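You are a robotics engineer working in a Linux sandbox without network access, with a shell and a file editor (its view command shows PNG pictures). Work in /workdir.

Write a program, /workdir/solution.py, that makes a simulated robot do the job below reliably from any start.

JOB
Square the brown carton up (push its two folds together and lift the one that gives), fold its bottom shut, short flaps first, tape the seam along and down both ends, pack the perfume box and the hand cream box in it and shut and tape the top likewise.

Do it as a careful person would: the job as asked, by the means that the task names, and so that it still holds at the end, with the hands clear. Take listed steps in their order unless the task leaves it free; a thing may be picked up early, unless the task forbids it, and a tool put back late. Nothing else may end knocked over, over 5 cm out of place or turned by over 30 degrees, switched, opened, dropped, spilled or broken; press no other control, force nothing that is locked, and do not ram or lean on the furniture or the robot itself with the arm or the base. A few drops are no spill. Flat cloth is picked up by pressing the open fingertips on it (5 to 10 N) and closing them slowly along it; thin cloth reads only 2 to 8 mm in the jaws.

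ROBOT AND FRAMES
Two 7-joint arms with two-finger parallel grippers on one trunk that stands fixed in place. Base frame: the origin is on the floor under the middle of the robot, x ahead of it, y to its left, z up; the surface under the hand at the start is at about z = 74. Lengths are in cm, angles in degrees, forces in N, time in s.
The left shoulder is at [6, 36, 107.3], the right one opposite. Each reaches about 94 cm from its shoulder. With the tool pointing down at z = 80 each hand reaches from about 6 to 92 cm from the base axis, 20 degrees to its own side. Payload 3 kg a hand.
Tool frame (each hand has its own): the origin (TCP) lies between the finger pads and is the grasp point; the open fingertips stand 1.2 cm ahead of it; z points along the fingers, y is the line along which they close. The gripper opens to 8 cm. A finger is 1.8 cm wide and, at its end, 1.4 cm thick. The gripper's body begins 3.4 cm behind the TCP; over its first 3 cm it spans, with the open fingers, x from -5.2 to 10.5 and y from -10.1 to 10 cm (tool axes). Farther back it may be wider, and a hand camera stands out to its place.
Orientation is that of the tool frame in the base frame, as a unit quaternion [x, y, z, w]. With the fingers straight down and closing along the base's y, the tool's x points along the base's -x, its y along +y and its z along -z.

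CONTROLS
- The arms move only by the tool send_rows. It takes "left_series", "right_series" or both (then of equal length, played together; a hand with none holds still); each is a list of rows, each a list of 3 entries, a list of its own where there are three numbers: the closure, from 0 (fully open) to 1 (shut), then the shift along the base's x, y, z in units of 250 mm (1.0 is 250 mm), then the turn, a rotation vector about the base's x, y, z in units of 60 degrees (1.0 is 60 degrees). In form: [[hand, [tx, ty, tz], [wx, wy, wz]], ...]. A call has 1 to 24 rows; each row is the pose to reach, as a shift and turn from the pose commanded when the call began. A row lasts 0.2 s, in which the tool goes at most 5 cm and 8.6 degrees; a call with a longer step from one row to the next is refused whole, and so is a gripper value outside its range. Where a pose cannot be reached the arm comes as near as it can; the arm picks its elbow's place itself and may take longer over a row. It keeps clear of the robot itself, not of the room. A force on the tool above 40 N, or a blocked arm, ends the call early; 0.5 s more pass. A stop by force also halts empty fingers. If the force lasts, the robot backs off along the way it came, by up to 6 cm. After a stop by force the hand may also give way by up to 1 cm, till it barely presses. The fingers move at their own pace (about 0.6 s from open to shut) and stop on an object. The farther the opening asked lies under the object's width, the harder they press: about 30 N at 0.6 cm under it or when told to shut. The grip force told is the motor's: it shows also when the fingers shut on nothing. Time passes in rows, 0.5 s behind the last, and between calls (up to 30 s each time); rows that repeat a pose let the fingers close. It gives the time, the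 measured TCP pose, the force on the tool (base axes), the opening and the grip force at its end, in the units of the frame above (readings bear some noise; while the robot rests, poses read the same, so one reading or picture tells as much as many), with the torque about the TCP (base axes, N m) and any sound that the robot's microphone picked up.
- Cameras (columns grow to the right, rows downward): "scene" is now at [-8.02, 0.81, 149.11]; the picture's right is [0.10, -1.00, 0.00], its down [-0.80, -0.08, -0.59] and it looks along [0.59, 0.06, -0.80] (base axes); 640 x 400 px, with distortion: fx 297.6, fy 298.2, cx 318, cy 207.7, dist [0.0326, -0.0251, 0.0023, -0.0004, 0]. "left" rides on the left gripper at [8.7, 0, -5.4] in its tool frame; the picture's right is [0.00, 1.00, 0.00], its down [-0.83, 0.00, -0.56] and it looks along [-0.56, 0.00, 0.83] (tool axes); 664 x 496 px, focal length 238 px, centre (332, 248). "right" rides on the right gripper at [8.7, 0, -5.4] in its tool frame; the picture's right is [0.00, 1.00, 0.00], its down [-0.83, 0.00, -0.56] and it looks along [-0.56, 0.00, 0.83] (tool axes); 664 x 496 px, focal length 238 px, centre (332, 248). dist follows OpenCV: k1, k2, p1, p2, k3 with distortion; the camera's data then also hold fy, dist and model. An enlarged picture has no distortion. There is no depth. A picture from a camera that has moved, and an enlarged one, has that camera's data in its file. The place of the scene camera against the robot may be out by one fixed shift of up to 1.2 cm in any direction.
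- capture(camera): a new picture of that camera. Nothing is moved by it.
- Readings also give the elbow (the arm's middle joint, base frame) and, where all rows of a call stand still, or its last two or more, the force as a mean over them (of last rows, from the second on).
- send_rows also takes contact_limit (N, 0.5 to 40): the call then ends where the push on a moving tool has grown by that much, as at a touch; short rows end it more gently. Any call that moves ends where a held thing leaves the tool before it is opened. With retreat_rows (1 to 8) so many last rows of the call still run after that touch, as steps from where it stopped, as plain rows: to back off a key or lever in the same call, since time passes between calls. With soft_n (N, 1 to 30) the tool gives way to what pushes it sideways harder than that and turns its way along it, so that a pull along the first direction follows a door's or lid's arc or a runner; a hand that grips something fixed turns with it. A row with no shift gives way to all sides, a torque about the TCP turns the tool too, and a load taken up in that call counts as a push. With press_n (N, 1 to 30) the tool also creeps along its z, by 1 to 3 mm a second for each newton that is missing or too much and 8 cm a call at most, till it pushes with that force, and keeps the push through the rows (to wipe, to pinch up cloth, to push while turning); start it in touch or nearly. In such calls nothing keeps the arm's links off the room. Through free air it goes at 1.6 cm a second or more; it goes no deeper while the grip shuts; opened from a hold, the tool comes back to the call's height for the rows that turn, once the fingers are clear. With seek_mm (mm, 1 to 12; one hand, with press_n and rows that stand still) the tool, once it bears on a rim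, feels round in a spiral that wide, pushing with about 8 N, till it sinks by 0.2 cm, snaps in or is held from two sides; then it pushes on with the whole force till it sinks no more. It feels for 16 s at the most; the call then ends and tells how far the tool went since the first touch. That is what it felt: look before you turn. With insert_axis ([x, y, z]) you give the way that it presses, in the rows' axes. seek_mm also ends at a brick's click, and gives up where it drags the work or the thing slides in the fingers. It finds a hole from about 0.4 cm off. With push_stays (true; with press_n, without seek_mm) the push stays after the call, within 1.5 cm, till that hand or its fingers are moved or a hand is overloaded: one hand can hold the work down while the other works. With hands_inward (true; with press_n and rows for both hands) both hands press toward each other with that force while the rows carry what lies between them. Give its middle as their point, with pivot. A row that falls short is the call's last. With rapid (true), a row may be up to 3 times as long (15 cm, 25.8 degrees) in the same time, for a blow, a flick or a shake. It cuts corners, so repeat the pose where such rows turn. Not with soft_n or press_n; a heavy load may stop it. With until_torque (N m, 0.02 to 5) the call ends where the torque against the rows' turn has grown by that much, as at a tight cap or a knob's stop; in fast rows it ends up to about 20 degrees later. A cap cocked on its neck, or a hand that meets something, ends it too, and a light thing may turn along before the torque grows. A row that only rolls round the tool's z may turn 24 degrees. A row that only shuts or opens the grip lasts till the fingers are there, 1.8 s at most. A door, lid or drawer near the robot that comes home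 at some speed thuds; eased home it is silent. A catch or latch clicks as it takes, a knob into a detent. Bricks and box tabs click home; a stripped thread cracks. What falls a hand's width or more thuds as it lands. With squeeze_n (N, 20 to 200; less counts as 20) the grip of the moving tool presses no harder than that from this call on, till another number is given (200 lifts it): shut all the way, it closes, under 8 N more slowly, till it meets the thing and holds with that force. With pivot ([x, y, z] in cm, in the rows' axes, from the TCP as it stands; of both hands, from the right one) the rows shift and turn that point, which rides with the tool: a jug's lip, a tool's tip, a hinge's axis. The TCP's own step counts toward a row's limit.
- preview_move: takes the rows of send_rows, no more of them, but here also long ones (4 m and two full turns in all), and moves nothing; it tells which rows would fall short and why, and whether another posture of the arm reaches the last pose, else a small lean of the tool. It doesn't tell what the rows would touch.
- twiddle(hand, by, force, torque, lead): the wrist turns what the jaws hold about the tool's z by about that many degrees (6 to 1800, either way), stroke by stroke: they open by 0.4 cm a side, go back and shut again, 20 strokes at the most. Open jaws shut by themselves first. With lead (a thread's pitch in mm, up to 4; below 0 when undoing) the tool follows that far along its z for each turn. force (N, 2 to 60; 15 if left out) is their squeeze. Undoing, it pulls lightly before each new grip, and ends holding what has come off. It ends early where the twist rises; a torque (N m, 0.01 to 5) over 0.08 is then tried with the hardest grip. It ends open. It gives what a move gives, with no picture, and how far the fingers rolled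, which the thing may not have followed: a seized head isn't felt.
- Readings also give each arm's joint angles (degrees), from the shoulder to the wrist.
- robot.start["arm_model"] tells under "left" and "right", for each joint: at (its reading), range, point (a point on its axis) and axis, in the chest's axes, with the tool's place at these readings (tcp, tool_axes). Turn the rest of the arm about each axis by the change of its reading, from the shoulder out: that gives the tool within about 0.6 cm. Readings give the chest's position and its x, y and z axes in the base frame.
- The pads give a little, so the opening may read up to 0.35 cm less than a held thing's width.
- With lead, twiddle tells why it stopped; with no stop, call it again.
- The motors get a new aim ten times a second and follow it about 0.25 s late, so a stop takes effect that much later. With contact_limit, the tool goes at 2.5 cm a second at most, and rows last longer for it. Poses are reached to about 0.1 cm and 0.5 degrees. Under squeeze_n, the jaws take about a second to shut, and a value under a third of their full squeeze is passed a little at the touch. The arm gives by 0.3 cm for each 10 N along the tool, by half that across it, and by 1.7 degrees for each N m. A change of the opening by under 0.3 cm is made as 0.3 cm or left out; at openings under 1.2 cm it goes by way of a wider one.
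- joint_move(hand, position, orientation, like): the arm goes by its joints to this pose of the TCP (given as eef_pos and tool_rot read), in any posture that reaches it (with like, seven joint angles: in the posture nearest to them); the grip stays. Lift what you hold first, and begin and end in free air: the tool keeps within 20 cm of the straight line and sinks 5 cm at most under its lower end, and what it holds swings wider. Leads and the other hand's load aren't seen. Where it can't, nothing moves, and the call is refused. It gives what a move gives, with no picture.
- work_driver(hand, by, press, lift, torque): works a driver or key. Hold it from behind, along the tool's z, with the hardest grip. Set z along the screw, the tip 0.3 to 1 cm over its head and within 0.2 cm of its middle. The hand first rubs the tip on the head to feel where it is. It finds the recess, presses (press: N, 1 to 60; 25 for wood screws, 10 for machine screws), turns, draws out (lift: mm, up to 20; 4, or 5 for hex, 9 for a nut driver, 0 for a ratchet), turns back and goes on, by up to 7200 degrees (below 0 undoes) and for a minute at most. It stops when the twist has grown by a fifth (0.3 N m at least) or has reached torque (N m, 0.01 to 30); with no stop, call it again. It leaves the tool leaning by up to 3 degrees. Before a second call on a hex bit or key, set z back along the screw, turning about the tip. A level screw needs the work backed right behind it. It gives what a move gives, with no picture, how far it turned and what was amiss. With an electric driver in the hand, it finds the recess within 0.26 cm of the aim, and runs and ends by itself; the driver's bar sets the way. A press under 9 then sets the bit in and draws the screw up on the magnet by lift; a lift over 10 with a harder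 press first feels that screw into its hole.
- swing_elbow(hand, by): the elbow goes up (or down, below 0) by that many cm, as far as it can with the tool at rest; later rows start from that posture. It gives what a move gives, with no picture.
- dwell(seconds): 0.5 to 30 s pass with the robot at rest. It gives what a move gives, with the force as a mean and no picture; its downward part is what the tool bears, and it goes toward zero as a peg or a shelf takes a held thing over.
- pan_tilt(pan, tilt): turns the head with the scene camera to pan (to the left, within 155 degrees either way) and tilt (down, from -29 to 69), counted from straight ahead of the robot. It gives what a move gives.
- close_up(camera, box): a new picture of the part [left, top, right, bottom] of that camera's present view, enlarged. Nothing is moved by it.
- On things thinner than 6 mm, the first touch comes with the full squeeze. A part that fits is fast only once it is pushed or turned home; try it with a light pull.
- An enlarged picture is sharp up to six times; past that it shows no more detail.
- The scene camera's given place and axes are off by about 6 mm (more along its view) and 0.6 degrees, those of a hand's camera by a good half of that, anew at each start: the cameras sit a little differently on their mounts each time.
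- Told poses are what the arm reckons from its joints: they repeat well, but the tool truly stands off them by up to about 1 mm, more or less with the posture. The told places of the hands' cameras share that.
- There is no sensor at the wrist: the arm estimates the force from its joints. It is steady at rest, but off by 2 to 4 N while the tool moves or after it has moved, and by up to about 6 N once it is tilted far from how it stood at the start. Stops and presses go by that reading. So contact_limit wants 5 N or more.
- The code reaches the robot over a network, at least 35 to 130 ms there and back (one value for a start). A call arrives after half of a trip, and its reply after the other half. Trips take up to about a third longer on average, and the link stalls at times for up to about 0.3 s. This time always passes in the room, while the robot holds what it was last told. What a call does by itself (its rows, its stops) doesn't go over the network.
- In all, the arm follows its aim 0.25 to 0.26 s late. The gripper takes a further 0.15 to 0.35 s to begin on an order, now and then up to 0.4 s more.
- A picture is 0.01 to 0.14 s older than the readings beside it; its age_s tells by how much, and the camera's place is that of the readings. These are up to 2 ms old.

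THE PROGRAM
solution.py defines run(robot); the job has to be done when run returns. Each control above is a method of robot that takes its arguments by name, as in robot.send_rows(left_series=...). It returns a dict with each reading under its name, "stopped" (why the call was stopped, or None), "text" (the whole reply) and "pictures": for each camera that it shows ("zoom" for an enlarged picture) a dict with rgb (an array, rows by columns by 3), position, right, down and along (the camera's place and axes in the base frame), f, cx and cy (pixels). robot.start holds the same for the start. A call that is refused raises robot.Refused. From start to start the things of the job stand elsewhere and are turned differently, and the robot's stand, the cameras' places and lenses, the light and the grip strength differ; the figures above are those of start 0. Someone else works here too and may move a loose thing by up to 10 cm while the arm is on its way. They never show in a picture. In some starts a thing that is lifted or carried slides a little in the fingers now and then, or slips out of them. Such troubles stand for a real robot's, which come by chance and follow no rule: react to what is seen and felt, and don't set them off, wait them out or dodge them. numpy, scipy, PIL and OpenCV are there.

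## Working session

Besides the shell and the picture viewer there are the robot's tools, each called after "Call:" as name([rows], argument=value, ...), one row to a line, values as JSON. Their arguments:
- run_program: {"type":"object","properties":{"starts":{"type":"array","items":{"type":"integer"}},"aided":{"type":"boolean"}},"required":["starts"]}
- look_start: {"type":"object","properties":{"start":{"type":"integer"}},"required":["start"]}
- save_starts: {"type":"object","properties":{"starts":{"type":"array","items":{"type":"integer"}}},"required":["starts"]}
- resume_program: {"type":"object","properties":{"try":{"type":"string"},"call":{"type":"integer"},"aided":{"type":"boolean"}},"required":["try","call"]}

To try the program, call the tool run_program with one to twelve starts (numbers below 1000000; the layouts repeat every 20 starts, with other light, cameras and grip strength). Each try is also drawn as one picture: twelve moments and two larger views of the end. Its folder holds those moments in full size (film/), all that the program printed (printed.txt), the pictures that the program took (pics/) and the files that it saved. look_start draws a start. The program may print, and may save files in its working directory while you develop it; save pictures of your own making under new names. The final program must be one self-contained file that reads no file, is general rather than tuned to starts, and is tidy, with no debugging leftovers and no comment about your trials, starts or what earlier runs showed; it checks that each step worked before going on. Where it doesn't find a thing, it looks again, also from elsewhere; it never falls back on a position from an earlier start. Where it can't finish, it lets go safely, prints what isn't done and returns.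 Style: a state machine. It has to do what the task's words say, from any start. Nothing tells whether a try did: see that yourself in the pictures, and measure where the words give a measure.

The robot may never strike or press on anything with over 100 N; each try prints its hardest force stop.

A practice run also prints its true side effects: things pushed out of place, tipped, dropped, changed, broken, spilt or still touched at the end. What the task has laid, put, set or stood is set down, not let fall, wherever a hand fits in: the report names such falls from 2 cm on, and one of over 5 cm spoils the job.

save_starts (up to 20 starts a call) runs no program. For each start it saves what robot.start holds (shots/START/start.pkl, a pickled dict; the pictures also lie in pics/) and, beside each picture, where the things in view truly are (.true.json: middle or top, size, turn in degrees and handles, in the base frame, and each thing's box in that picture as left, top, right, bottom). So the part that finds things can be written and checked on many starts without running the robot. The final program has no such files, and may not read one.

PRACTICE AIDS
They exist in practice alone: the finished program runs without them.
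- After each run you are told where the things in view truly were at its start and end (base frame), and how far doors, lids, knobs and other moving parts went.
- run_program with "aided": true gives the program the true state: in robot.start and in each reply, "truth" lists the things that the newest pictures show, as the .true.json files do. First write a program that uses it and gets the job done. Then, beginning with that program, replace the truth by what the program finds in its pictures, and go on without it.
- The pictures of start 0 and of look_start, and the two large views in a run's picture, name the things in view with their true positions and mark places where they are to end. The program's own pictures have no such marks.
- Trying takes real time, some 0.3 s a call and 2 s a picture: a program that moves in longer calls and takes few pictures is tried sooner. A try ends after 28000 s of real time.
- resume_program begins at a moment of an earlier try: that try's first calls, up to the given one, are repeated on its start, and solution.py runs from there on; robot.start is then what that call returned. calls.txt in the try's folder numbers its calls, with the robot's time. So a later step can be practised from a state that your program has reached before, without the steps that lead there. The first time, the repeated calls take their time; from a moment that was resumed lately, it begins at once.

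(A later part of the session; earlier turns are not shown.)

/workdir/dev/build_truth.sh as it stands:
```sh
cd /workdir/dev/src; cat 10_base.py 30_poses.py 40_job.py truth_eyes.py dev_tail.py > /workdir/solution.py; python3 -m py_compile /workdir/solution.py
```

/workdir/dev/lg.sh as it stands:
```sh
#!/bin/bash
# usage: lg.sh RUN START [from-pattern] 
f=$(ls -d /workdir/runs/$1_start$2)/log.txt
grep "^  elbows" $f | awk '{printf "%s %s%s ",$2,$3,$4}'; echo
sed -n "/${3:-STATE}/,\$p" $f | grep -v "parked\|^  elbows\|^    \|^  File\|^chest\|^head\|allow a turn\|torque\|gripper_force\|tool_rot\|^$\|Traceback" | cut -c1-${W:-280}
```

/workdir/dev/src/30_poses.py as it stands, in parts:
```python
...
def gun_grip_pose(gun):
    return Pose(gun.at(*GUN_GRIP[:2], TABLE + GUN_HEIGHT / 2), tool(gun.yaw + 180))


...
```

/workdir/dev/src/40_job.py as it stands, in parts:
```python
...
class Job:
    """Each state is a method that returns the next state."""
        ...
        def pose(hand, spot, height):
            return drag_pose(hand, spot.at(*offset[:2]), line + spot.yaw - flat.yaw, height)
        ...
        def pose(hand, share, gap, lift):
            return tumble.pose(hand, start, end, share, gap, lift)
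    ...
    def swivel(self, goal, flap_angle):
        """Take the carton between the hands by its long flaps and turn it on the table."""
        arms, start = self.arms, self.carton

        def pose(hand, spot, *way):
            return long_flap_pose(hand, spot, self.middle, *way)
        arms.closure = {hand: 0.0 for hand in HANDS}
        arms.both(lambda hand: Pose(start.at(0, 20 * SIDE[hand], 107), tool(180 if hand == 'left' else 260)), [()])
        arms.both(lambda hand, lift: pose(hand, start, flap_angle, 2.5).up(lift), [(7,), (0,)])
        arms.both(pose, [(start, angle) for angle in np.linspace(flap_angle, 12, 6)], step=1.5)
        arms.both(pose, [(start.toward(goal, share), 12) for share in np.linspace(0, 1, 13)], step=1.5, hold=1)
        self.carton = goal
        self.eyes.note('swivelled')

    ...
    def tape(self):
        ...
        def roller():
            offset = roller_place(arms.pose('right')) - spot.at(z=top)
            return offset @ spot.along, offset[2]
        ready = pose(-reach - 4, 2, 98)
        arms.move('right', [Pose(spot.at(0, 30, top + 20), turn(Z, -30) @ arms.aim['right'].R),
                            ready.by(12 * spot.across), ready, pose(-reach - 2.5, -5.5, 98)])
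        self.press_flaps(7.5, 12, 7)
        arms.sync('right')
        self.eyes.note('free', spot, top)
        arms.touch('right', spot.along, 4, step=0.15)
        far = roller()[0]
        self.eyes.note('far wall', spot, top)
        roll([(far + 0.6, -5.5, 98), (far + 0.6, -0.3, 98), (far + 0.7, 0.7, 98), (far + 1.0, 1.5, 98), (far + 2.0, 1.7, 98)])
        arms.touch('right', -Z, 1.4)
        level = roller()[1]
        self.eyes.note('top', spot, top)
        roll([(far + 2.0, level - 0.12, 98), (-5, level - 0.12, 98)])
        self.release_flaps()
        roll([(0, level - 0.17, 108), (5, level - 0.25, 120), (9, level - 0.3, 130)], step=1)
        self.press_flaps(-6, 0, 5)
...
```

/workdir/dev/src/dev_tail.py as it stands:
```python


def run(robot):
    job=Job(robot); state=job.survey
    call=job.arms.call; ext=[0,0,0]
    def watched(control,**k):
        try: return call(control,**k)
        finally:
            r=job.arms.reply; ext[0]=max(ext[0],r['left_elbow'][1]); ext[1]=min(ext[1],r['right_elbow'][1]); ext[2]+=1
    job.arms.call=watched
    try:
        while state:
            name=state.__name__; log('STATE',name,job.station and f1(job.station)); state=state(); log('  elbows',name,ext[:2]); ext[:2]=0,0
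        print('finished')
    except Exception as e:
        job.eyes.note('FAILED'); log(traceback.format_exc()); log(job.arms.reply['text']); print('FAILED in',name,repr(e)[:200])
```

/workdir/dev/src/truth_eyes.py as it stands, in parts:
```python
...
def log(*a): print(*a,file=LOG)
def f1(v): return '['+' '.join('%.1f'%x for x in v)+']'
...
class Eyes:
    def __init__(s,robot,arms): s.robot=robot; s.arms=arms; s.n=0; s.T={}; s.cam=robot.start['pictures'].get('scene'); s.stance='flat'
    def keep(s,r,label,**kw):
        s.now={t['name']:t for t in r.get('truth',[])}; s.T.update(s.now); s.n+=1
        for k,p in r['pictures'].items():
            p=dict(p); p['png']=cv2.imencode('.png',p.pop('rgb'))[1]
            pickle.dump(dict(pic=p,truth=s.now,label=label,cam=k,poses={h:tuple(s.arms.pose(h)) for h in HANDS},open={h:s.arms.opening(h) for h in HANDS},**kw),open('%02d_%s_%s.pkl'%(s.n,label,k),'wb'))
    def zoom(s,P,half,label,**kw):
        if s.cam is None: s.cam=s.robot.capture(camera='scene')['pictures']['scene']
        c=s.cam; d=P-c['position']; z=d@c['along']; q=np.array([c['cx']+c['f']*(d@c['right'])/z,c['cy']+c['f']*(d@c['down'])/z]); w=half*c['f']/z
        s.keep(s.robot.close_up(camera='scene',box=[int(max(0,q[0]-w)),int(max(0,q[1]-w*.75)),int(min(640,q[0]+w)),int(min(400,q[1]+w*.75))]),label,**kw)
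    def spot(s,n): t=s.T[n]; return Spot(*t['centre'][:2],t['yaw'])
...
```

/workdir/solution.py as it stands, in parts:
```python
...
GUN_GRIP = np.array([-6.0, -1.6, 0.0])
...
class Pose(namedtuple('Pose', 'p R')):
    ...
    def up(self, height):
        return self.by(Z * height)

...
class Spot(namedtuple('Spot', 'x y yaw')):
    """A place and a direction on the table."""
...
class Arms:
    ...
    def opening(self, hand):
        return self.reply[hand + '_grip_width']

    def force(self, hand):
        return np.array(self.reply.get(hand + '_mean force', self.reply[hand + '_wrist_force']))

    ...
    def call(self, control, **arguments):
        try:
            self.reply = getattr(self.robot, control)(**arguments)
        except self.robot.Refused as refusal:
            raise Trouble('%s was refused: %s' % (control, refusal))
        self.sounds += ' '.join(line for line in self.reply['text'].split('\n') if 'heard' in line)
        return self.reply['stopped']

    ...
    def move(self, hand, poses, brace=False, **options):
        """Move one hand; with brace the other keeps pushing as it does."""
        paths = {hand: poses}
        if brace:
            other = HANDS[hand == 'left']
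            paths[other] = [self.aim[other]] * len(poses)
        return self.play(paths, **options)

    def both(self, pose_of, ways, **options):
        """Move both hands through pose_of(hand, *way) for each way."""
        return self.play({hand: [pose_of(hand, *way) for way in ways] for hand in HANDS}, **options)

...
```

```bash
cd /workdir && python3 - <<'E'
p='dev/src/40_job.py'; s=open(p).read()
s=s.replace("arms.both(lambda hand, lift: pose(hand, start, flap_angle, 2.5).up(lift), [(7,), (0,)])","arms.both(pose, [(start, flap_angle, 3, 12), (start, flap_angle, 2.5)])")
s=s.replace("""        far = roller()[0]
""","""        far = roller()[0] - 0.45
""")
open(p,'w').write(s)
E
bash dev/build_truth.sh
```

```text
(no output)
```

Call:
run_program(starts=[3,1,4,14], aided=true)

```text
start 3: the program ran to its end; ended at 559 s after 229 calls; force stops 0; side effects: none; picture: runs/054_start3/film.png
truly, at the start (base frame, cm): brown carton middle [45.5, -8.5, 74.2], turned -90.0 degrees; perfume box middle [49.5, 28.8, 76.4], turned -154.0 degrees; brown carton inside top [41.2, -8.5, 81.8], turned -90.0 degrees; hand cream box middle [55.3, 18.2, 76.2], turned -149.0 degrees; brown carton back top flap middle [54.1, -23.5, 75.1], turned to 0.0 degrees (shut 90.0, open 0.0); wooden tray middle [52.4, 23.5, 74.6], turned -61.0 degrees; brown carton back wall middle [45.5, -23.5, 75.1], turned to 178.0 degrees (shut 90.0, open 0.0); brown carton front top flap middle [54.1, -8.5, 74.2], turned to 0.0 degrees (shut 90.0, open 0.0); brown carton left top flap middle [53.7, -5.0, 74.8], turned to 0.0 degrees (shut 90.0, open 0.0); brown carton left wall middle [45.5, -5.0, 74.8], turned to 2.0 degrees (shut 90.0, open 0.0); carton leaflet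 middle [85.5, -16.0, 87.3], turned -90.0 degrees; brown carton back bottom flap middle [36.8, -23.5, 75.1], turned to 0.0 degrees (shut 90.0, open 0.0); brown carton front bottom flap middle [36.8, -8.5, 74.2], turned to 0.0 degrees (shut 90.0, open 0.0); brown carton left bottom flap middle [37.2, -5.0, 74.8], turned to 0.0 degrees (shut 90.0, open 0.0); red tape gun middle [47.6, -47.0, 76.9], turned 0.0 degrees
truly, at the end (base frame, cm): brown carton middle [49.7, -2.0, 79.0], turned 26.0 degrees; perfume box middle [53.4, -8.7, 76.3], turned 116.0 degrees; hand cream box middle [53.3, -8.8, 79.9], turned 115.0 degrees; red tape gun middle [47.8, -46.8, 76.9], turned 0.0 degrees; wooden tray middle [52.4, 23.5, 74.6], turned -62.0 degrees; brown carton left top flap middle [46.4, -12.1, 83.2], turned to 93.0 degrees (shut 90.0, open 0.0); brown carton front top flap middle [51.3, -5.5, 83.8], turned to 90.5 degrees (shut 90.0, open 0.0); brown carton back top flap middle [54.8, -12.4, 83.8], turned to 90.5 degrees (shut 90.0, open 0.0); brown carton left wall middle [43.0, -13.8, 79.0], turned to 89.2 degrees (shut 90.0, open 0.0); brown carton back wall middle [56.5, -15.8, 79.0], turned to 90.8 degrees (shut 90.0, open 0.0)
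truly, parts that move: brown carton back top flap turns from 90 (shut) to 0 (open) degrees: 0 at the start, -94.9 to 90.5 on the way, 90.5 at the end; brown carton back wall turns from 90 (shut) to 0 (open) degrees: 178 at the start, 45 to 178 on the way, 90.8 at the end; brown carton front top flap turns from 90 (shut) to 0 (open) degrees: 0 at the start, -94.7 to 90.5 on the way, 90.5 at the end; brown carton left top flap turns from 90 (shut) to 0 (open) degrees: 0 at the start, 0 to 155.1 on the way, 93 at the end; brown carton left wall turns from 90 (shut) to 0 (open) degrees: 2 at the start, 2 to 135 on the way, 89.2 at the end; brown carton back bottom flap turns from 90 (shut) to 0 (open) degrees: 0 at the start, 0 to 90.6 on the way, 90.2 at the end; brown carton front bottom flap turns from 90 (shut) to 0 (open) degrees: 0 at the start, 0 to 90.5 on the way, 90.2 at the end; brown carton left bottom flap turns from 90 (shut) to 0 (open) degrees: 0 at the start, 0 to 155.9 on the way, 90.6 at the end
finished

start 1: the program ran to its end; ended at 4 s after 5 calls; force stops 0; side effects: none; picture: runs/054_start1/film.png
truly, at the start (base frame, cm): brown carton middle [70.1, -10.1, 74.2], turned -70.0 degrees; perfume box middle [77.6, 17.5, 76.4], turned 36.0 degrees; brown carton inside top [66.1, -11.5, 81.8], turned -70.0 degrees; hand cream box middle [70.1, 26.9, 76.2], turned 41.0 degrees; brown carton back bottom flap middle [67.0, -27.1, 75.1], turned to 0.0 degrees (shut 90.0, open 0.0); brown carton back wall middle [75.1, -24.2, 75.1], turned to 178.0 degrees (shut 90.0, open 0.0); brown carton front bottom flap middle [62.0, -13.0, 74.2], turned to 0.0 degrees (shut 90.0, open 0.0); brown carton left bottom flap middle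 [61.1, -9.6, 74.8], turned to 0.0 degrees (shut 90.0, open 0.0); brown carton left wall middle [68.9, -6.8, 74.8], turned to 2.0 degrees (shut 90.0, open 0.0); wooden tray middle [73.9, 22.2, 74.6], turned 129.0 degrees; red tape gun middle [72.1, -49.7, 76.9], turned -13.0 degrees; brown carton back top flap middle [83.2, -21.3, 75.1], turned to 0.0 degrees (shut 90.0, open 0.0); brown carton front top flap middle [78.2, -7.2, 74.2], turned to 0.0 degrees (shut 90.0, open 0.0); brown carton left top flap middle [76.7, -4.0, 74.8], turned to 0.0 degrees (shut 90.0, open 0.0)
truly, at the end (base frame, cm): brown carton middle [70.1, -10.1, 74.2], turned -70.0 degrees; perfume box middle [77.6, 17.5, 76.4], turned 36.0 degrees; brown carton inside top [66.1, -11.5, 81.8], turned -70.0 degrees; hand cream box middle [70.1, 26.9, 76.2], turned 41.0 degrees
truly, parts that move: brown carton back bottom flap turns from 90 (shut) to 0 (open) degrees: 0 at the start, 0 to 0 on the way, 0 at the end; brown carton back wall turns from 90 (shut) to 0 (open) degrees: 178 at the start, 178 to 178 on the way, 178 at the end; brown carton front bottom flap turns from 90 (shut) to 0 (open) degrees: 0 at the start, 0 to 0 on the way, 0 at the end; brown carton left bottom flap turns from 90 (shut) to 0 (open) degrees: 0 at the start, 0 to 0 on the way, 0 at the end; brown carton left wall turns from 90 (shut) to 0 (open) degrees: 2 at the start, 2 to 2 on the way, 2 at the end; brown carton back top flap turns from 90 (shut) to 0 (open) degrees: 0 at the start, 0 to 0 on the way, 0 at the end; brown carton front top flap turns from 90 (shut) to 0 (open) degrees: 0 at the start, 0 to 0 on the way, 0 at the end; brown carton left top flap turns from 90 (shut) to 0 (open) degrees: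 0 at the start, 0 to 0 on the way, 0 at the end
FAILED in survey KeyError('red tape gun')

start 4: the program ran to its end; ended at 298 s after 126 calls; force stops 0; side effects: none; picture: runs/054_start4/film.png
truly, at the start (base frame, cm): brown carton middle [58.4, -10.5, 74.2], turned 43.0 degrees; perfume box middle [55.7, 18.7, 76.4], turned -45.0 degrees; brown carton inside top [61.3, -13.6, 81.8], turned 43.0 degrees; hand cream box middle [63.8, 27.5, 76.2], turned -40.0 degrees; brown carton left bottom flap middle [61.4, -18.9, 74.8], turned to 0.0 degrees (shut 90.0, open 0.0); brown carton left wall middle [55.8, -12.9, 74.8], turned to 2.0 degrees (shut 90.0, open 0.0); brown carton front bottom flap middle [64.3, -16.8, 74.2], turned to 0.0 degrees (shut 90.0, open 0.0); wooden tray middle [59.8, 23.1, 74.6], turned 47.0 degrees; red tape gun middle [60.7, -45.3, 76.9], turned -4.0 degrees; brown carton left top flap middle [50.2, -6.8, 74.8], turned to 0.0 degrees (shut 90.0, open 0.0); brown carton front top flap middle [52.5, -4.2, 74.2], turned to 0.0 degrees (shut 90.0, open 0.0); brown carton back top flap middle [63.5, 6.0, 75.1], turned to 0.0 degrees (shut 90.0, open 0.0); brown carton back bottom flap middle [75.3, -6.7, 75.1], turned to 0.0 degrees (shut 90.0, open 0.0); brown carton back wall middle [69.4, -0.3, 75.1], turned to 178.0 degrees (shut 90.0, open 0.0)
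truly, at the end (base frame, cm): brown carton middle [46.3, -4.0, 86.4], turned -137.0 degrees; perfume box middle [55.7, 18.7, 76.4], turned -45.0 degrees; hand cream box middle [63.8, 27.5, 76.2], turned -40.0 degrees; brown carton front bottom flap middle [48.3, -6.1, 93.8], turned to 48.4 degrees (shut 90.0, open 0.0); brown carton back bottom flap middle [54.2, -13.5, 93.5], turned to 53.4 degrees (shut 90.0, open 0.0); brown carton back wall middle [56.3, -15.7, 86.4], turned to 92.6 degrees (shut 90.0, open 0.0); brown carton right bottom flap middle [46.0, -15.0, 90.5], turned to 94.4 degrees (shut 90.0, open 0.0); brown carton right wall middle [43.1, -17.5, 86.4], turned to 87.4 degrees (shut 90.0, open 0.0); brown carton left bottom flap middle [56.6, -4.7, 90.7], turned to 92.3 degrees (shut 90.0, open 0.0); brown carton front top flap middle [46.3, -4.0, 77.8], turned to 0.8 degrees (shut 90.0, open 0.0); brown carton back top flap middle [56.2, -15.7, 77.8], turned to 1.1 degrees (shut 90.0, open 0.0); brown carton left wall middle [59.5, -2.3, 86.4], turned to 87.4 degrees (shut 90.0, open 0.0); brown carton right top flap middle [43.1, -17.4, 78.2], turned to -0.1 degrees (shut 90.0, open 0.0); red tape gun middle [61.0, -45.3, 76.9], turned -4.0 degrees; brown carton left top flap middle [59.5, -2.3, 78.2], turned to 0.0 degrees (shut 90.0, open 0.0); wooden tray middle [59.8, 23.1, 74.6], turned 47.0 degrees
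truly, parts that move: brown carton left bottom flap turns from 90 (shut) to 0 (open) degrees: 0 at the start, 0 to 154.5 on the way, 92.3 at the end; brown carton left wall turns from 90 (shut) to 0 (open) degrees: 2 at the start, 2 to 135 on the way, 87.4 at the end; brown carton front bottom flap turns from 90 (shut) to 0 (open) degrees: 0 at the start, 0 to 90.5 on the way, 48.4 at the end; brown carton left top flap turns from 90 (shut) to 0 (open) degrees: 0 at the start, 0 to 0 on the way, 0 at the end; brown carton front top flap turns from 90 (shut) to 0 (open) degrees: 0 at the start, -2 to 0.8 on the way, 0.8 at the end; brown carton back top flap turns from 90 (shut) to 0 (open) degrees: 0 at the start, 0 to 4.8 on the way, 1.1 at the end; brown carton back bottom flap turns from 90 (shut) to 0 (open) degrees: 0 at the start, 0 to 90.5 on the way, 53.4 at the end; brown carton back wall turns from 90 (shut) to 0 (open) degrees: 178 at the start, 45 to 178 on the way, 92.6 at the end
FAILED in turn_onto_end Trouble('the left hand did not reach its pose')

start 14: the program ran to its end; ended at 316 s after 128 calls; force stops 0; side effects: parcel is still touched; parcel right is still touched; parcel back is still touched; parcel back top is still touched; parcel front top is still touched; picture: runs/054_start14/film.png
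truly, at the start (base frame, cm): brown carton middle [52.1, -13.4, 74.2], turned -84.0 degrees; perfume box middle [64.6, 18.6, 76.4], turned 124.0 degrees; brown carton inside top [48.0, -13.9, 81.8], turned -84.0 degrees; hand cream box middle [55.0, 11.4, 76.2], turned 129.0 degrees; wooden tray middle [59.8, 15.0, 74.6], turned -143.0 degrees; red tape gun middle [52.8, -47.2, 76.9], turned 16.0 degrees; brown carton back wall middle [53.8, -28.3, 75.1], turned to 178.0 degrees (shut 90.0, open 0.0); brown carton back top flap middle [62.4, -27.4, 75.1], turned to 0.0 degrees (shut 90.0, open 0.0); brown carton back bottom flap middle [45.3, -29.3, 75.1], turned to 0.0 degrees (shut 90.0, open 0.0); brown carton front top flap middle [60.7, -12.5, 74.2], turned to 0.0 degrees (shut 90.0, open 0.0); brown carton front bottom flap middle [43.6, -14.4, 74.2], turned to 0.0 degrees (shut 90.0, open 0.0); brown carton left wall middle [51.7, -10.0, 74.8], turned to 2.0 degrees (shut 90.0, open 0.0); brown carton left top flap middle [59.9, -9.0, 74.8], turned to 0.0 degrees (shut 90.0, open 0.0); brown carton left bottom flap middle [43.6, -10.9, 74.8], turned to 0.0 degrees (shut 90.0, open 0.0); carton leaflet middle [90.8, -23.7, 87.3], turned -85.0 degrees
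truly, at the end (base frame, cm): brown carton middle [59.9, -4.8, 85.3], turned 104.0 degrees; perfume box middle [64.6, 18.6, 76.4], turned 124.0 degrees; hand cream box middle [55.0, 11.4, 76.2], turned 129.0 degrees; brown carton back wall middle [63.8, -19.7, 85.5], turned to 87.6 degrees (shut 90.0, open 0.0); brown carton back bottom flap middle [69.9, -14.9, 85.3], turned to 52.5 degrees (shut 90.0, open 0.0); brown carton front bottom flap middle [67.5, -5.9, 85.5], turned to 52.5 degrees (shut 90.0, open 0.0); brown carton back top flap middle [55.5, -21.8, 85.5], turned to 1.4 degrees (shut 90.0, open 0.0); brown carton right wall middle [61.7, -11.7, 96.6], turned to 92.4 degrees (shut 90.0, open 0.0); brown carton front top flap middle [51.6, -7.1, 85.3], turned to 1.4 degrees (shut 90.0, open 0.0); brown carton right top flap middle [53.7, -13.8, 96.6], turned to 0.0 degrees (shut 90.0, open 0.0); brown carton left bottom flap middle [66.2, -11.7, 78.0], turned to 91.1 degrees (shut 90.0, open 0.0); brown carton left wall middle [62.0, -12.8, 74.2], turned to 92.4 degrees (shut 90.0, open 0.0); brown carton left top flap middle [54.0, -14.9, 74.3], turned to 0.4 degrees (shut 90.0, open 0.0); wooden tray middle [59.8, 15.0, 74.6], turned -143.0 degrees; carton leaflet middle [90.8, -23.7, 87.3], turned -85.0 degrees; red tape gun middle [53.1, -47.1, 76.9], turned 16.0 degrees
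truly, parts that move: brown carton back wall turns from 90 (shut) to 0 (open) degrees: 178 at the start, 45.5 to 178 on the way, 87.6 at the end; brown carton back top flap turns from 90 (shut) to 0 (open) degrees: 0 at the start, 0 to 2.4 on the way, 1.4 at the end; brown carton back bottom flap turns from 90 (shut) to 0 (open) degrees: 0 at the start, 0 to 90.6 on the way, 52.5 at the end; brown carton front top flap turns from 90 (shut) to 0 (open) degrees: 0 at the start, -1.3 to 1.4 on the way, 1.4 at the end; brown carton front bottom flap turns from 90 (shut) to 0 (open) degrees: 0 at the start, 0 to 90.6 on the way, 52.5 at the end; brown carton left wall turns from 90 (shut) to 0 (open) degrees: 2 at the start, 2 to 134.5 on the way, 92.4 at the end; brown carton left top flap turns from 90 (shut) to 0 (open) degrees: 0 at the start, 0 to 0.4 on the way, 0.4 at the end; brown carton left bottom flap turns from 90 (shut) to 0 (open) degrees: 0 at the start, 0 to 155.7 on the way, 91.1 at the end
FAILED in open_top Trouble('the right hand did not reach its pose')
```

```bash
cd /workdir
cat > dev/tp.sh <<'E'
#!/bin/bash
# taping lines only: tp.sh RUN START
grep "ROLLER\|^CARTON\|FAILED\|Trouble" /workdir/runs/$1_start$2/log.txt | sed -E 's/ e\[[^]]*\]//g; s/ w[0-9.]+ J\[[^]]*\]//g; s/ l \[[^]]*\]/ L/; s/ r \[[^]]*\]/ R/; s/.(ripheard:|heard:|rip,).,?//g' | cut -c1-170
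E
chmod +x dev/tp.sh; dev/tp.sh 054 4 | head -18;  dev/tp.sh 054 14 | head -18; dev/tp.sh 054 3 | grep ROLLER
```

```text
CARTON lying (0, 0) [51.6 -21.4 250.0] true [51.2 -22.0 250.0] Kw=87 rw=93 []
CARTON bottom up (0, 0) [53.0 -13.0 245.0] true [53.0 -13.0 245.2] Kw=90 lw=90 rw=90 []
CARTON bottom up (90, 0) [53.0 -13.0 245.0] true [53.0 -13.0 245.0] Kw=90 lbf=93 lw=90 rbf=94 rw=90 []
CARTON bottom up (90, 49) [53.0 -13.0 205.0] true [52.3 -13.4 205.4] Kbf=50 Ktf=1 Kw=90 fbf=50 lbf=93 rbf=94 rw=90 []
   t=210 free L F[-0.3 2.5 16.1] | R F[-0.0 5.1 -1.8] | ROLLER -15.14 -0.05 -5.52 Ft -2.2 set()
   t=216 far wall L F[-0.3 1.9 17.7] | R F[4.3 7.0 -3.6] | ROLLER -11.65 -0.15 -5.47 Ft -6.9 set()
   t=221 rolled -10.1 1.7 L F[-0.3 2.0 17.7] | R F[0.2 6.3 -4.2] | ROLLER -10.23 0.00 1.67 Ft -2.9 set()
   t=227 top L F[-0.3 2.0 17.8] | R F[1.3 4.1 -1.8] | ROLLER -10.14 -0.06 0.33 Ft -2.9 set()
   t=230 rolled -5.0 0.2 L F[-0.3 2.0 17.7] | R F[-0.2 6.2 -2.7] | ROLLER -5.02 -0.02 0.19 Ft -2.5 set()
   t=240 rolled 9.0 0.0 L F[0.6 -1.8 1.3] | R F[1.4 7.2 -2.5] | ROLLER 8.94 -0.00 0.04 Ft -4.3 set()
   t=252 rolled 13.7 -1.9 L F[0.4 1.9 17.8] | R F[0.6 4.4 -3.0] | ROLLER 13.72 -0.01 -1.89 Ft -2.4 set()
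   t=257 near wall L F[0.5 1.8 17.5] | R F[0.6 6.1 -2.4] | ROLLER 12.13 0.00 -1.92 Ft -3.2 set()
   t=260 rolled 11.8 -5.5 L F[0.4 2.0 17.6] | R F[1.6 5.1 -2.6] | ROLLER 11.81 -0.03 -5.46 Ft -3.6 set()
   t=261 rolled 11.8 -5.5 L F[0.4 1.8 17.4] | R F[0.5 4.4 -3.2] | ROLLER 11.74 -0.06 -5.43 Ft -2.4 set()
   t=263 rolled 11.9 -5.5 L F[0.5 1.8 17.3] | R F[-0.0 5.4 -3.3] | ROLLER 11.83 -0.04 -5.49 Ft -2.3 set()
   t=265 rolled 12.1 -5.5 L F[0.0 2.0 17.1] | R F[-0.3 5.1 -3.1] | ROLLER 12.13 -0.10 -5.45 Ft -1.9 set()
   t=267 rolled 12.4 -5.5 L F[0.8 2.1 16.6] | R F[1.1 6.0 -2.6] | ROLLER 12.28 -0.06 -5.47 Ft -3.6 set()
CARTON bottom up taped [52.3 -13.4 205.4] true [51.3 -9.9 222.8] Kbf=53 Kw=93 fbf=48 lbf=92 lw=87 rbf=94 rw=87 []
CARTON lying (0, 0) [42.6 -23.7 261.0] true [42.3 -23.7 261.0] Kw=88 lw=92 rw=92 []
CARTON bottom up (0, 0) [53.0 -14.0 245.0] true [53.4 -14.2 244.9] Kw=90 lw=90 rw=90 []
CARTON bottom up (90, 0) [53.0 -14.0 245.0] true [53.4 -14.2 244.9] Kw=90 lbf=93 lw=90 rbf=95 rw=90 []
CARTON bottom up (90, 49) [53.0 -14.0 205.0] true [53.3 -13.9 205.4] Kbf=50 Kw=90 fbf=50 lbf=93 rbf=95 rw=90 []
   t=181 free L F[-1.3 0.1 16.4] | R F[0.1 1.0 -3.3] | ROLLER -15.12 0.02 -5.50 Ft -0.5 set()
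   t=186 far wall L F[-2.2 -0.4 18.3] | R F[0.6 0.9 -4.6] | ROLLER -12.80 0.19 -5.42 Ft -0.9 set()
   t=191 rolled -11.3 1.7 L F[-1.8 -0.5 18.2] | R F[0.8 1.6 -4.6] | ROLLER -11.00 -0.12 1.66 Ft -1.4 set()
   t=195 top L F[-1.6 -0.4 18.2] | R F[0.2 1.2 -0.7] | ROLLER -11.10 -0.16 0.94 Ft -0.7 set()
   t=198 rolled -5.0 0.8 L F[-1.6 -0.5 18.0] | R F[1.1 1.0 3.4] | ROLLER -5.09 -0.17 0.92 Ft -1.4 set()
   t=208 rolled 9.0 0.6 L F[-1.5 0.5 1.1] | R F[0.9 0.8 2.5] | ROLLER 8.67 -0.00 0.91 Ft -1.1 set()
   t=220 rolled 12.6 -1.9 L F[-0.8 -0.1 18.0] | R F[0.3 1.0 -2.4] | ROLLER 12.59 0.08 -1.93 Ft -0.6 set()
   t=223 near wall L F[-0.8 0.3 18.1] | R F[-1.1 0.6 -4.4] | ROLLER 12.07 -0.03 -2.16 Ft 0.7 set()
   t=226 rolled 11.8 -5.5 L F[-0.7 0.3 18.0] | R F[-5.0 -0.8 -2.1] | ROLLER 11.87 -0.06 -5.34 Ft 4.9 set()
   t=228 rolled 11.8 -5.5 L F[-0.6 -0.0 18.0] | R F[-4.5 -0.5 -6.2] | ROLLER 11.85 0.00 -5.45 Ft 4.3 set()
   t=229 rolled 11.8 -5.5 L F[-0.9 0.7 18.0] | R F[-4.8 -1.8 -4.3] | ROLLER 11.96 -0.09 -5.39 Ft 5.1 set()
   t=231 rolled 12.1 -5.5 L F[-0.7 0.6 17.7] | R F[-8.1 -2.2 0.2] | ROLLER 12.26 -0.25 -5.35 Ft 8.3 set()
   t=233 rolled 12.3 -5.5 L F[-0.6 1.5 18.8] | R F[-9.8 -4.4 2.3] | ROLLER 12.53 -0.21 -5.23 Ft 10.8 set()
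CARTON bottom up taped [53.0 -14.0 205.0] true [53.5 -14.4 200.2] Kbf=53 Ktf=1 Kw=90 fbf=53 lbf=93 rbf=95 rw=90 []
   t=182 free L F[-4.1 -0.2 15.8] | R F[0.7 0.4 -4.7] | ROLLER -15.01 0.00 -5.46 Ft -0.8 set()
   t=187 far wall L F[-5.0 -0.5 17.3] | R F[3.3 1.1 -4.8] | ROLLER -12.43 -0.00 -5.47 Ft -3.5 set()
   t=192 rolled -10.9 1.7 L F[-5.0 -0.5 16.5] | R F[1.9 0.9 -5.0] | ROLLER -10.48 -0.11 1.72 Ft -2.1 {'rip',}
   t=195 top L F[-4.8 -0.7 16.4] | R F[2.4 1.2 -2.3] | ROLLER -10.52 -0.14 1.14 Ft -2.7 {'rip',}
   t=199 rolled -5.0 1.0 L F[-4.8 -0.6 16.3] | R F[2.1 1.3 2.8] | ROLLER -5.13 -0.00 1.13 Ft -2.4 {'rip',}
   t=209 rolled 9.0 0.8 L F[0.7 -1.2 0.0] | R F[2.2 1.8 0.5] | ROLLER 8.74 0.13 1.04 Ft -2.7 {'rip',}
   t=221 rolled 12.9 -1.9 L F[-6.0 1.5 18.2] | R F[1.1 1.3 -4.7] | ROLLER 13.09 0.02 -1.95 Ft -1.5 {'rip',}
   t=224 near wall L F[-5.7 1.3 18.0] | R F[1.3 0.0 -5.3] | ROLLER 12.69 0.02 -2.09 Ft -1.2 {'rip',}
   t=227 rolled 12.4 -5.5 L F[-5.2 1.8 17.9] | R F[-2.7 -1.1 -3.4] | ROLLER 12.61 0.02 -5.56 Ft 2.9 {'rip',}
   t=229 rolled 12.4 -5.5 L F[-4.9 1.6 17.9] | R F[-3.1 -0.2 -3.8] | ROLLER 12.58 0.10 -5.56 Ft 2.9 {'rip',}
   t=231 rolled 12.4 -5.5 L F[-4.2 2.1 17.9] | R F[-3.9 -1.3 -4.0] | ROLLER 12.68 0.11 -5.54 Ft 4.1 {'snap'}
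   t=485 free L F[-3.0 2.4 15.8] | R F[2.6 1.5 -4.4] | ROLLER -14.96 0.07 -5.46 Ft -3.0 set()
   t=491 far wall L F[-2.9 1.9 16.7] | R F[2.0 1.3 -4.9] | ROLLER -12.47 0.07 -5.49 Ft -2.4 {'rip',}
   t=496 rolled -10.9 1.7 L F[-3.0 1.7 16.9] | R F[1.8 1.0 -4.0] | ROLLER -10.92 0.05 1.73 Ft -2.1 {'rip',}
   t=500 top L F[-3.0 1.6 16.8] | R F[2.9 1.0 -2.5] | ROLLER -10.96 0.01 1.06 Ft -3.1 {'snap,','rip'}
   t=503 rolled -5.0 0.9 L F[-3.3 2.2 18.7] | R F[2.6 0.9 1.7] | ROLLER -5.07 -0.03 1.09 Ft -2.8 {'snap,','rip',}
   t=512 rolled 9.0 0.8 L F[-2.5 -0.9 0.8] | R F[1.9 0.2 1.6] | ROLLER 8.71 0.01 1.01 Ft -1.8 {'snap,','rip',}
   t=525 rolled 12.9 -1.9 L F[-7.4 5.6 17.3] | R F[1.4 1.6 -3.9] | ROLLER 12.97 0.10 -2.06 Ft -1.9 {'snap,','rip',}
   t=528 near wall L F[-5.8 4.8 17.3] | R F[0.2 1.6 -4.8] | ROLLER 12.74 0.02 -2.13 Ft -0.9 {'snap,','rip',}
   t=530 rolled 12.4 -5.5 L F[-4.2 4.8 18.3] | R F[-3.4 -1.3 -1.6] | ROLLER 12.66 -0.06 -5.54 Ft 3.6 {'snap,','rip',}
   t=532 rolled 12.4 -5.5 L F[-4.1 4.6 18.2] | R F[-1.8 -1.2 -4.6] | ROLLER 12.61 0.00 -5.60 Ft 2.2 {'snap,','rip',}
```

```bash
cd /workdir && cat dev/last.sh dev/mont.py; ls runs/054_start3/pics | tail -8; ls runs/054_start14/pics runs/054_start14/film; dev/lg.sh 054 14 "STATE take_gun" | head -8; dev/lg.sh 054 4 "STATE take_gun" | head -8
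```

```text
#!/bin/bash
# last.sh cols width [from] [count]: montage of the newest run's own pictures
d=$(ls -d /workdir/runs/* | sort -t/ -k4,4n | tail -1); [ -n "$RUN" ] && d=$(ls -d /workdir/runs/${RUN}_*)
fs=$(ls $d/pics/*.png | grep -v '/000_' | tail -n +${3:-1} | head -n ${4:-100})
python3 /workdir/dev/mont.py /workdir/dev/a.png $1 $2 $fs; echo $d; echo $fs | wc -w
import sys,glob,os
from PIL import Image,ImageDraw
# usage: mont.py out cols width files...
out=sys.argv[1]; cols=int(sys.argv[2]); W=int(sys.argv[3]); fs=sys.argv[4:]
ims=[]
for f in fs:
    im=Image.open(f).convert('RGB'); im=im.resize((W,int(im.height*W/im.width)),Image.LANCZOS)
    import numpy as np
    a=np.asarray(im).astype(float)/255; im=Image.fromarray((a**0.7*255).astype('uint8'))
    ImageDraw.Draw(im).text((3,3),os.path.basename(f),fill=(255,255,0)); ims.append(im)
rows=[ims[i:i+cols] for i in range(0,len(ims),cols)]
H=sum(max(i.height for i in r) for r in rows)
M=Image.new('RGB',(W*cols,H)); y=0
for r in rows:
    for k,i in enumerate(r): M.paste(i,(k*W,y))
    y+=max(i.height for i in r)
M.save(out)
228_zoom.json
228_zoom.png
231_right.json
231_right.png
266_right.json
266_right.png
270_zoom.json
270_zoom.png
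runs/054_start14/film:
00_0s.png
01_18s.png
02_41s.png
03_72s.png
04_90s.png
05_111s.png
06_136s.png
07_167s.png
08_198s.png
09_235s.png
10_282s.png
11_316s.png

runs/054_start14/pics:
000_left.json
000_left.png
000_right.json
000_right.png
000_scene.json
000_scene.png
004_scene.json
004_scene.png
005_zoom.json
005_zoom.png
008_left.json
008_left.png
009_right.json
009_right.png
015_left.json
015_left.png
016_right.json
016_right.png
020_left.json
020_left.png
021_right.json
021_right.png
043_zoom.json
043_zoom.png
057_zoom.json
057_zoom.png
069_zoom.json
069_zoom.png
083_zoom.json
083_zoom.png
085_right.json
085_right.png
128_right.json
128_right.png
132_zoom.json
132_zoom.png
144_zoom.json
144_zoom.png
155_zoom.json
155_zoom.png
survey [35.0,-36.1] place_flat [24.09,-35.71] place_flat [0,0] square [34.81,-37.0] stand_up [34.9,-44.09] fold_short_flaps [35.1,-35.78] fold_long_flaps [42.4,-35.1] take_gun [34.7,-40.5] tape [34.7,-37.5] return_gun [34.89,-40.41] turn_onto_end [34.89,-39.69] turn_onto_bottom [35.1,-36.4] 
STATE take_gun [53.0 -14.0 245.0]
gun [52.8 -47.2 16.0] true [52.8 -47.2 16.0] True
   t=164 gun gripped l [42.0 26.0 110.0] e[0.0 0.0 -0.0] F[0.6 -1.1 -0.1] w8.00 J[2,-33,12,146,7,67,9] | r [47.4 -50.4 76.9] e[-0.0 0.0 0.0] F[0.2 -0.2 1.1] w2.20 J[-11,22,-6,147,11,12,-43]
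STATE tape [53.0 -14.0 245.0]
   t=181 free l [46.1 -17.3 92.7] e[0.0 0.0 0.0] F[-1.3 0.1 16.4] w7.89 J[21,33,39,104,-41,49,80] | r [67.2 -7.4 106.3] e[0.0 0.0 0.0] F[0.1 1.0 -3.3] w2.20 J[-5,43,16,82,71,99,49] | ROLLER -15.12 0.02 -5.50 Ft -0.5 set()
   t=186 far wall l [46.2 -17.3 92.7] e[0.0 -0.0 0.0] F[-2.2 -0.4 18.3] w7.89 J[21,33,38,103,-41,49,80] | r [64.6 -8.6 106.4] e[0.0 0.0 0.0] F[0.6 0.9 -4.6] w2.20 J[-7,37,16,91,71,99,44] | ROLLER -12.80 0.19 -5.42 Ft -0.9 set()
   t=191 rolled -11.3 1.7 l [46.2 -17.3 92.7] e[0.0 -0.0 0.0] F[-1.8 -0.5 18.2] w7.92 J[21,33,38,103,-41,49,80] | r [63.6 -9.0 113.4] e[-0.1 0.0 -0.0] F[0.8 1.6 -4.6] w2.20 J[-9,31,18,92,73,102,51] | ROLLER -11.00 -0.12 1.66 Ft -1.4 set()
survey [34.93,-35.52] place_flat [29.09,-29.61] place_flat [27.81,-29.89] place_flat [26.5,-29.9] place_flat [0,0] square [34.9,-42.01] stand_up [35.0,-41.81] fold_short_flaps [35.08,-35.61] fold_long_flaps [43.1,-35.1] take_gun [35.01,-39.69] tape [35.01,-37.92] return_gun [34.8,-39.7] 
STATE take_gun [53.0 -13.0 245.0]
gun [60.7 -45.3 -4.0] true [60.7 -45.3 -4.0] True
   t=194 gun gripped l [42.0 26.1 110.0] e[0.0 0.0 -0.0] F[0.1 -0.4 0.0] w7.99 J[3,-33,11,146,6,67,10] | r [54.6 -46.4 76.9] e[0.0 0.1 0.0] F[0.4 -2.3 -0.2] w2.18 J[-9,27,-2,136,4,18,-11]
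STATE tape [53.0 -13.0 245.0]
   t=210 free l [45.5 -16.9 92.7] e[0.0 0.0 0.0] F[-0.3 2.5 16.1] w7.84 J[20,32,39,105,-40,49,81] | r [66.5 -6.7 106.3] e[0.0 0.0 0.0] F[-0.0 5.1 -1.8] w2.18 J[-8,42,20,84,69,98,48] | ROLLER -15.14 -0.05 -5.52 Ft -2.2 set()
   t=216 far wall l [45.5 -16.9 92.7] e[0.0 -0.0 0.0] F[-0.3 1.9 17.7] w7.84 J[20,32,39,105,-40,49,81] | r [63.0 -8.3 106.3] e[0.1 0.1 0.0] F[4.3 7.0 -3.6] w2.22 J[-10,36,20,94,70,98,43] | ROLLER -11.65 -0.15 -5.47 Ft -6.9 set()
   t=221 rolled -10.1 1.7 l [45.5 -16.9 92.7] e[0.0 -0.0 0.0] F[-0.3 2.0 17.7] w7.84 J[20,32,39,105,-40,49,81] | r [62.0 -8.8 113.5] e[0.0 0.0 -0.0] F[0.2 6.3 -4.2] w2.18 J[-12,28,21,96,72,100,50] | ROLLER -10.23 0.00 1.67 Ft -2.9 set()
```

```bash
cd /workdir && python3 dev/mont.py dev/a.png 3 640 runs/054_start3/pics/270_zoom.png runs/054_start14/film/08_198s.png runs/054_start14/pics/132_zoom.png runs/054_start14/pics/128_right.png $(ls runs/054_start4/film/* | sed -n '9,10p'); ls runs/054_start4/film/
```

```text
00_0s.png
01_12s.png
02_34s.png
03_53s.png
04_70s.png
05_101s.png
06_121s.png
07_150s.png
08_176s.png
09_215s.png
10_257s.png
11_298s.png
```

View /workdir/dev/a.png

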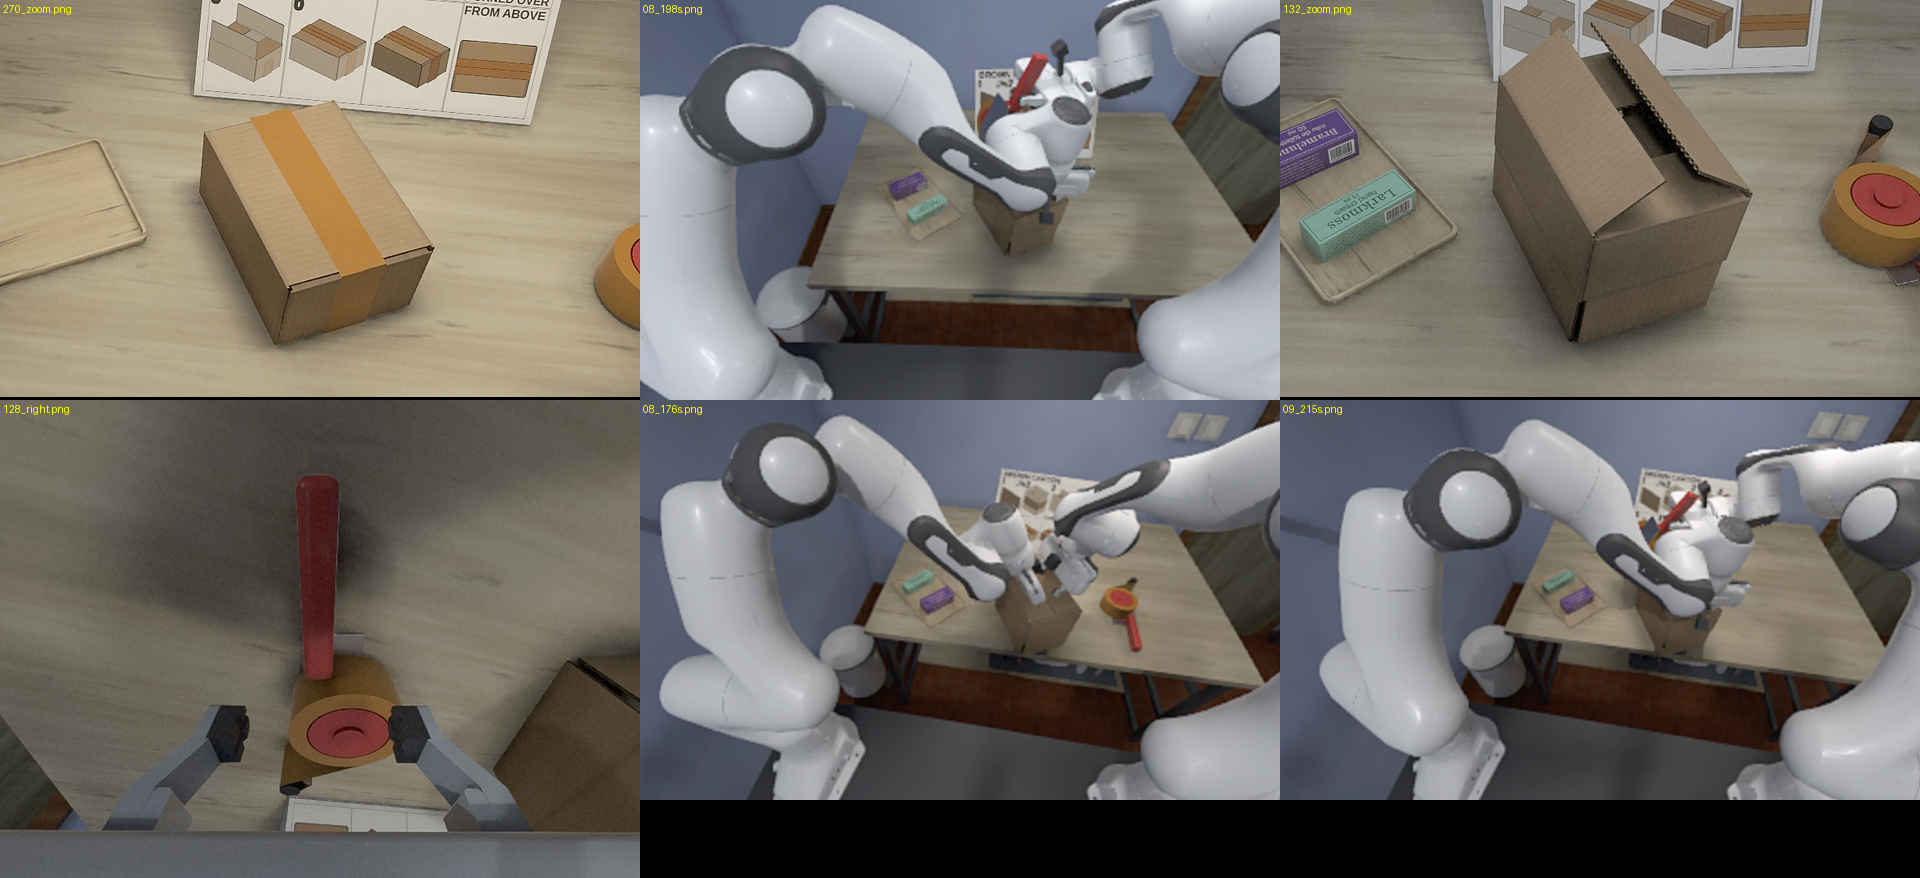

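```bash
cd /workdir && ls runs/054_start1/pics; python3 dev/mont.py dev/a.png 2 640 runs/054_start1/pics/00[1-9]_*.png; grep -n "capture\|close_up" runs/054_start4/calls.txt | head -3; sed -n 78,92p runs/054_start4/calls.txt; ls runs/054_start4/pics | grep png | tr '\n' ' '
```

```text
000_left.json
000_left.png
000_right.json
000_right.png
000_scene.json
000_scene.png
004_scene.json
004_scene.png
005_zoom.json
005_zoom.png
4:4 6.0 s capture
5:5 6.1 s close_up
7:7 11.8 s capture
78 176.5 s send_rows
79 178.8 s send_rows
80 180.3 s send_rows
81 184.1 s joint_move
82 187.4 s joint_move
83 187.5 s close_up
84 189.7 s send_rows
85 189.7 s capture
86 191.1 s send_rows
87 193.9 s send_rows
88 195.0 s send_rows
89 196.7 s send_rows
90 201.5 s send_rows
91 205.0 s send_rows
92 207.4 s send_rows
000_left.png 000_right.png 000_scene.png 005_scene.png 006_zoom.png 009_left.png 010_right.png 016_left.png 017_right.png 019_left.png 020_right.png 028_left.png 029_right.png 031_left.png 032_right.png 039_left.png 040_right.png 044_left.png 045_right.png 068_zoom.png 081_zoom.png 093_zoom.png 107_zoom.png 109_right.png 151_right.png 156_zoom.png 
```

View /workdir/dev/a.png

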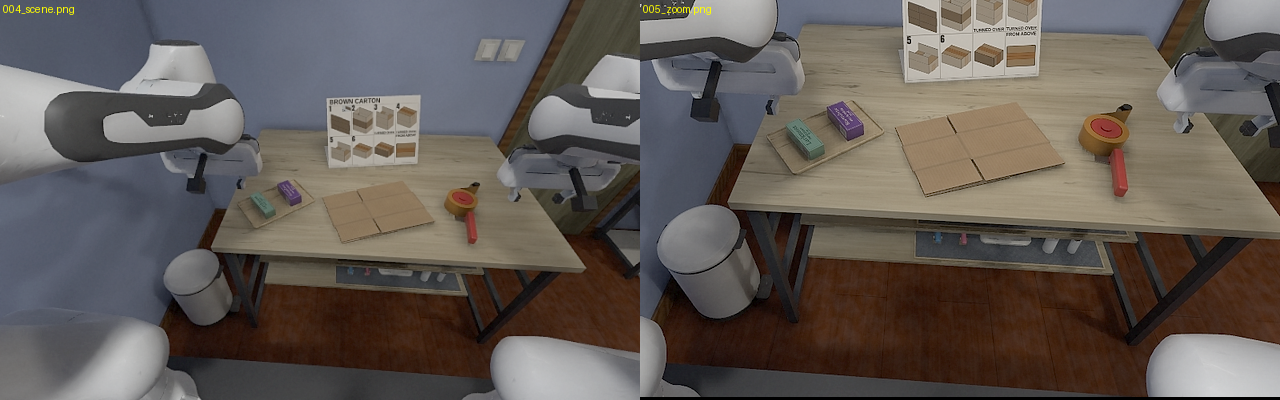

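```bash
cd /workdir && python3 - <<'E'
p='dev/src/truth_eyes.py'; s=open(p).read()
s=s.replace("s.n=0; s.T={};","s.n=0; s.T={t['name']:t for t in robot.start.get('truth',[])};")
open(p,'w').write(s)
E
cat > dev/exp.sh <<'E'
cd /workdir/dev/src; cat 10_base.py 30_poses.py 40_job.py truth_eyes.py dev_tail.py $1 > /workdir/solution.py; python3 -m py_compile /workdir/solution.py
E
cat > /tmp/e.py <<'E'

def run(robot):
    job=Job(robot); arms=job.arms; E=job.eyes; gun=Spot(60.7,-45.3,-4.0)
    def rep(tag):
        E.keep(robot.capture(camera='right'),'grip'); t=E.now.get('red tape gun')
        if not t: E.zoom(arms.pose('right').p,20,'z'); t=E.now.get('red tape gun')
        print(tag,'t=%.1f'%arms.reply['time'],arms.opening('right'),arms.reply['right_gripper_force'],f1(arms.pose('right').p),f1(arms.force('right')),arms.reply['right_ft_torque'],t and (t['centre'],t['yaw'],t['tilt']))
    arms.closure['right']=0.2
    for gx in (-6,-3.6):
        GUN_GRIP[0]=gx
        grip=gun_grip_pose(gun)
        arms.move('right',[grip.up(25),grip.up(9),grip],hold=1); rep('open')
        arms.grip('right',1.0,squeeze_n=200); rep('shut')
        arms.move('right',[grip.up(3)],step=1); rep('3')
        arms.move('right',[grip.up(12)]); rep('12')
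        arms.call('dwell',seconds=4); rep('wait')
        arms.move('right',[grip.up(24)]); rep('24')
        arms.move('right',[grip.up(5)]); arms.move('right',[grip],step=0.5); rep('down'); arms.grip('right',0.2); arms.move('right',[grip.up(9)]); rep('off')
        gun=E.spot('red tape gun')
E
bash dev/exp.sh /tmp/e.py
```

```text
(no output)
```

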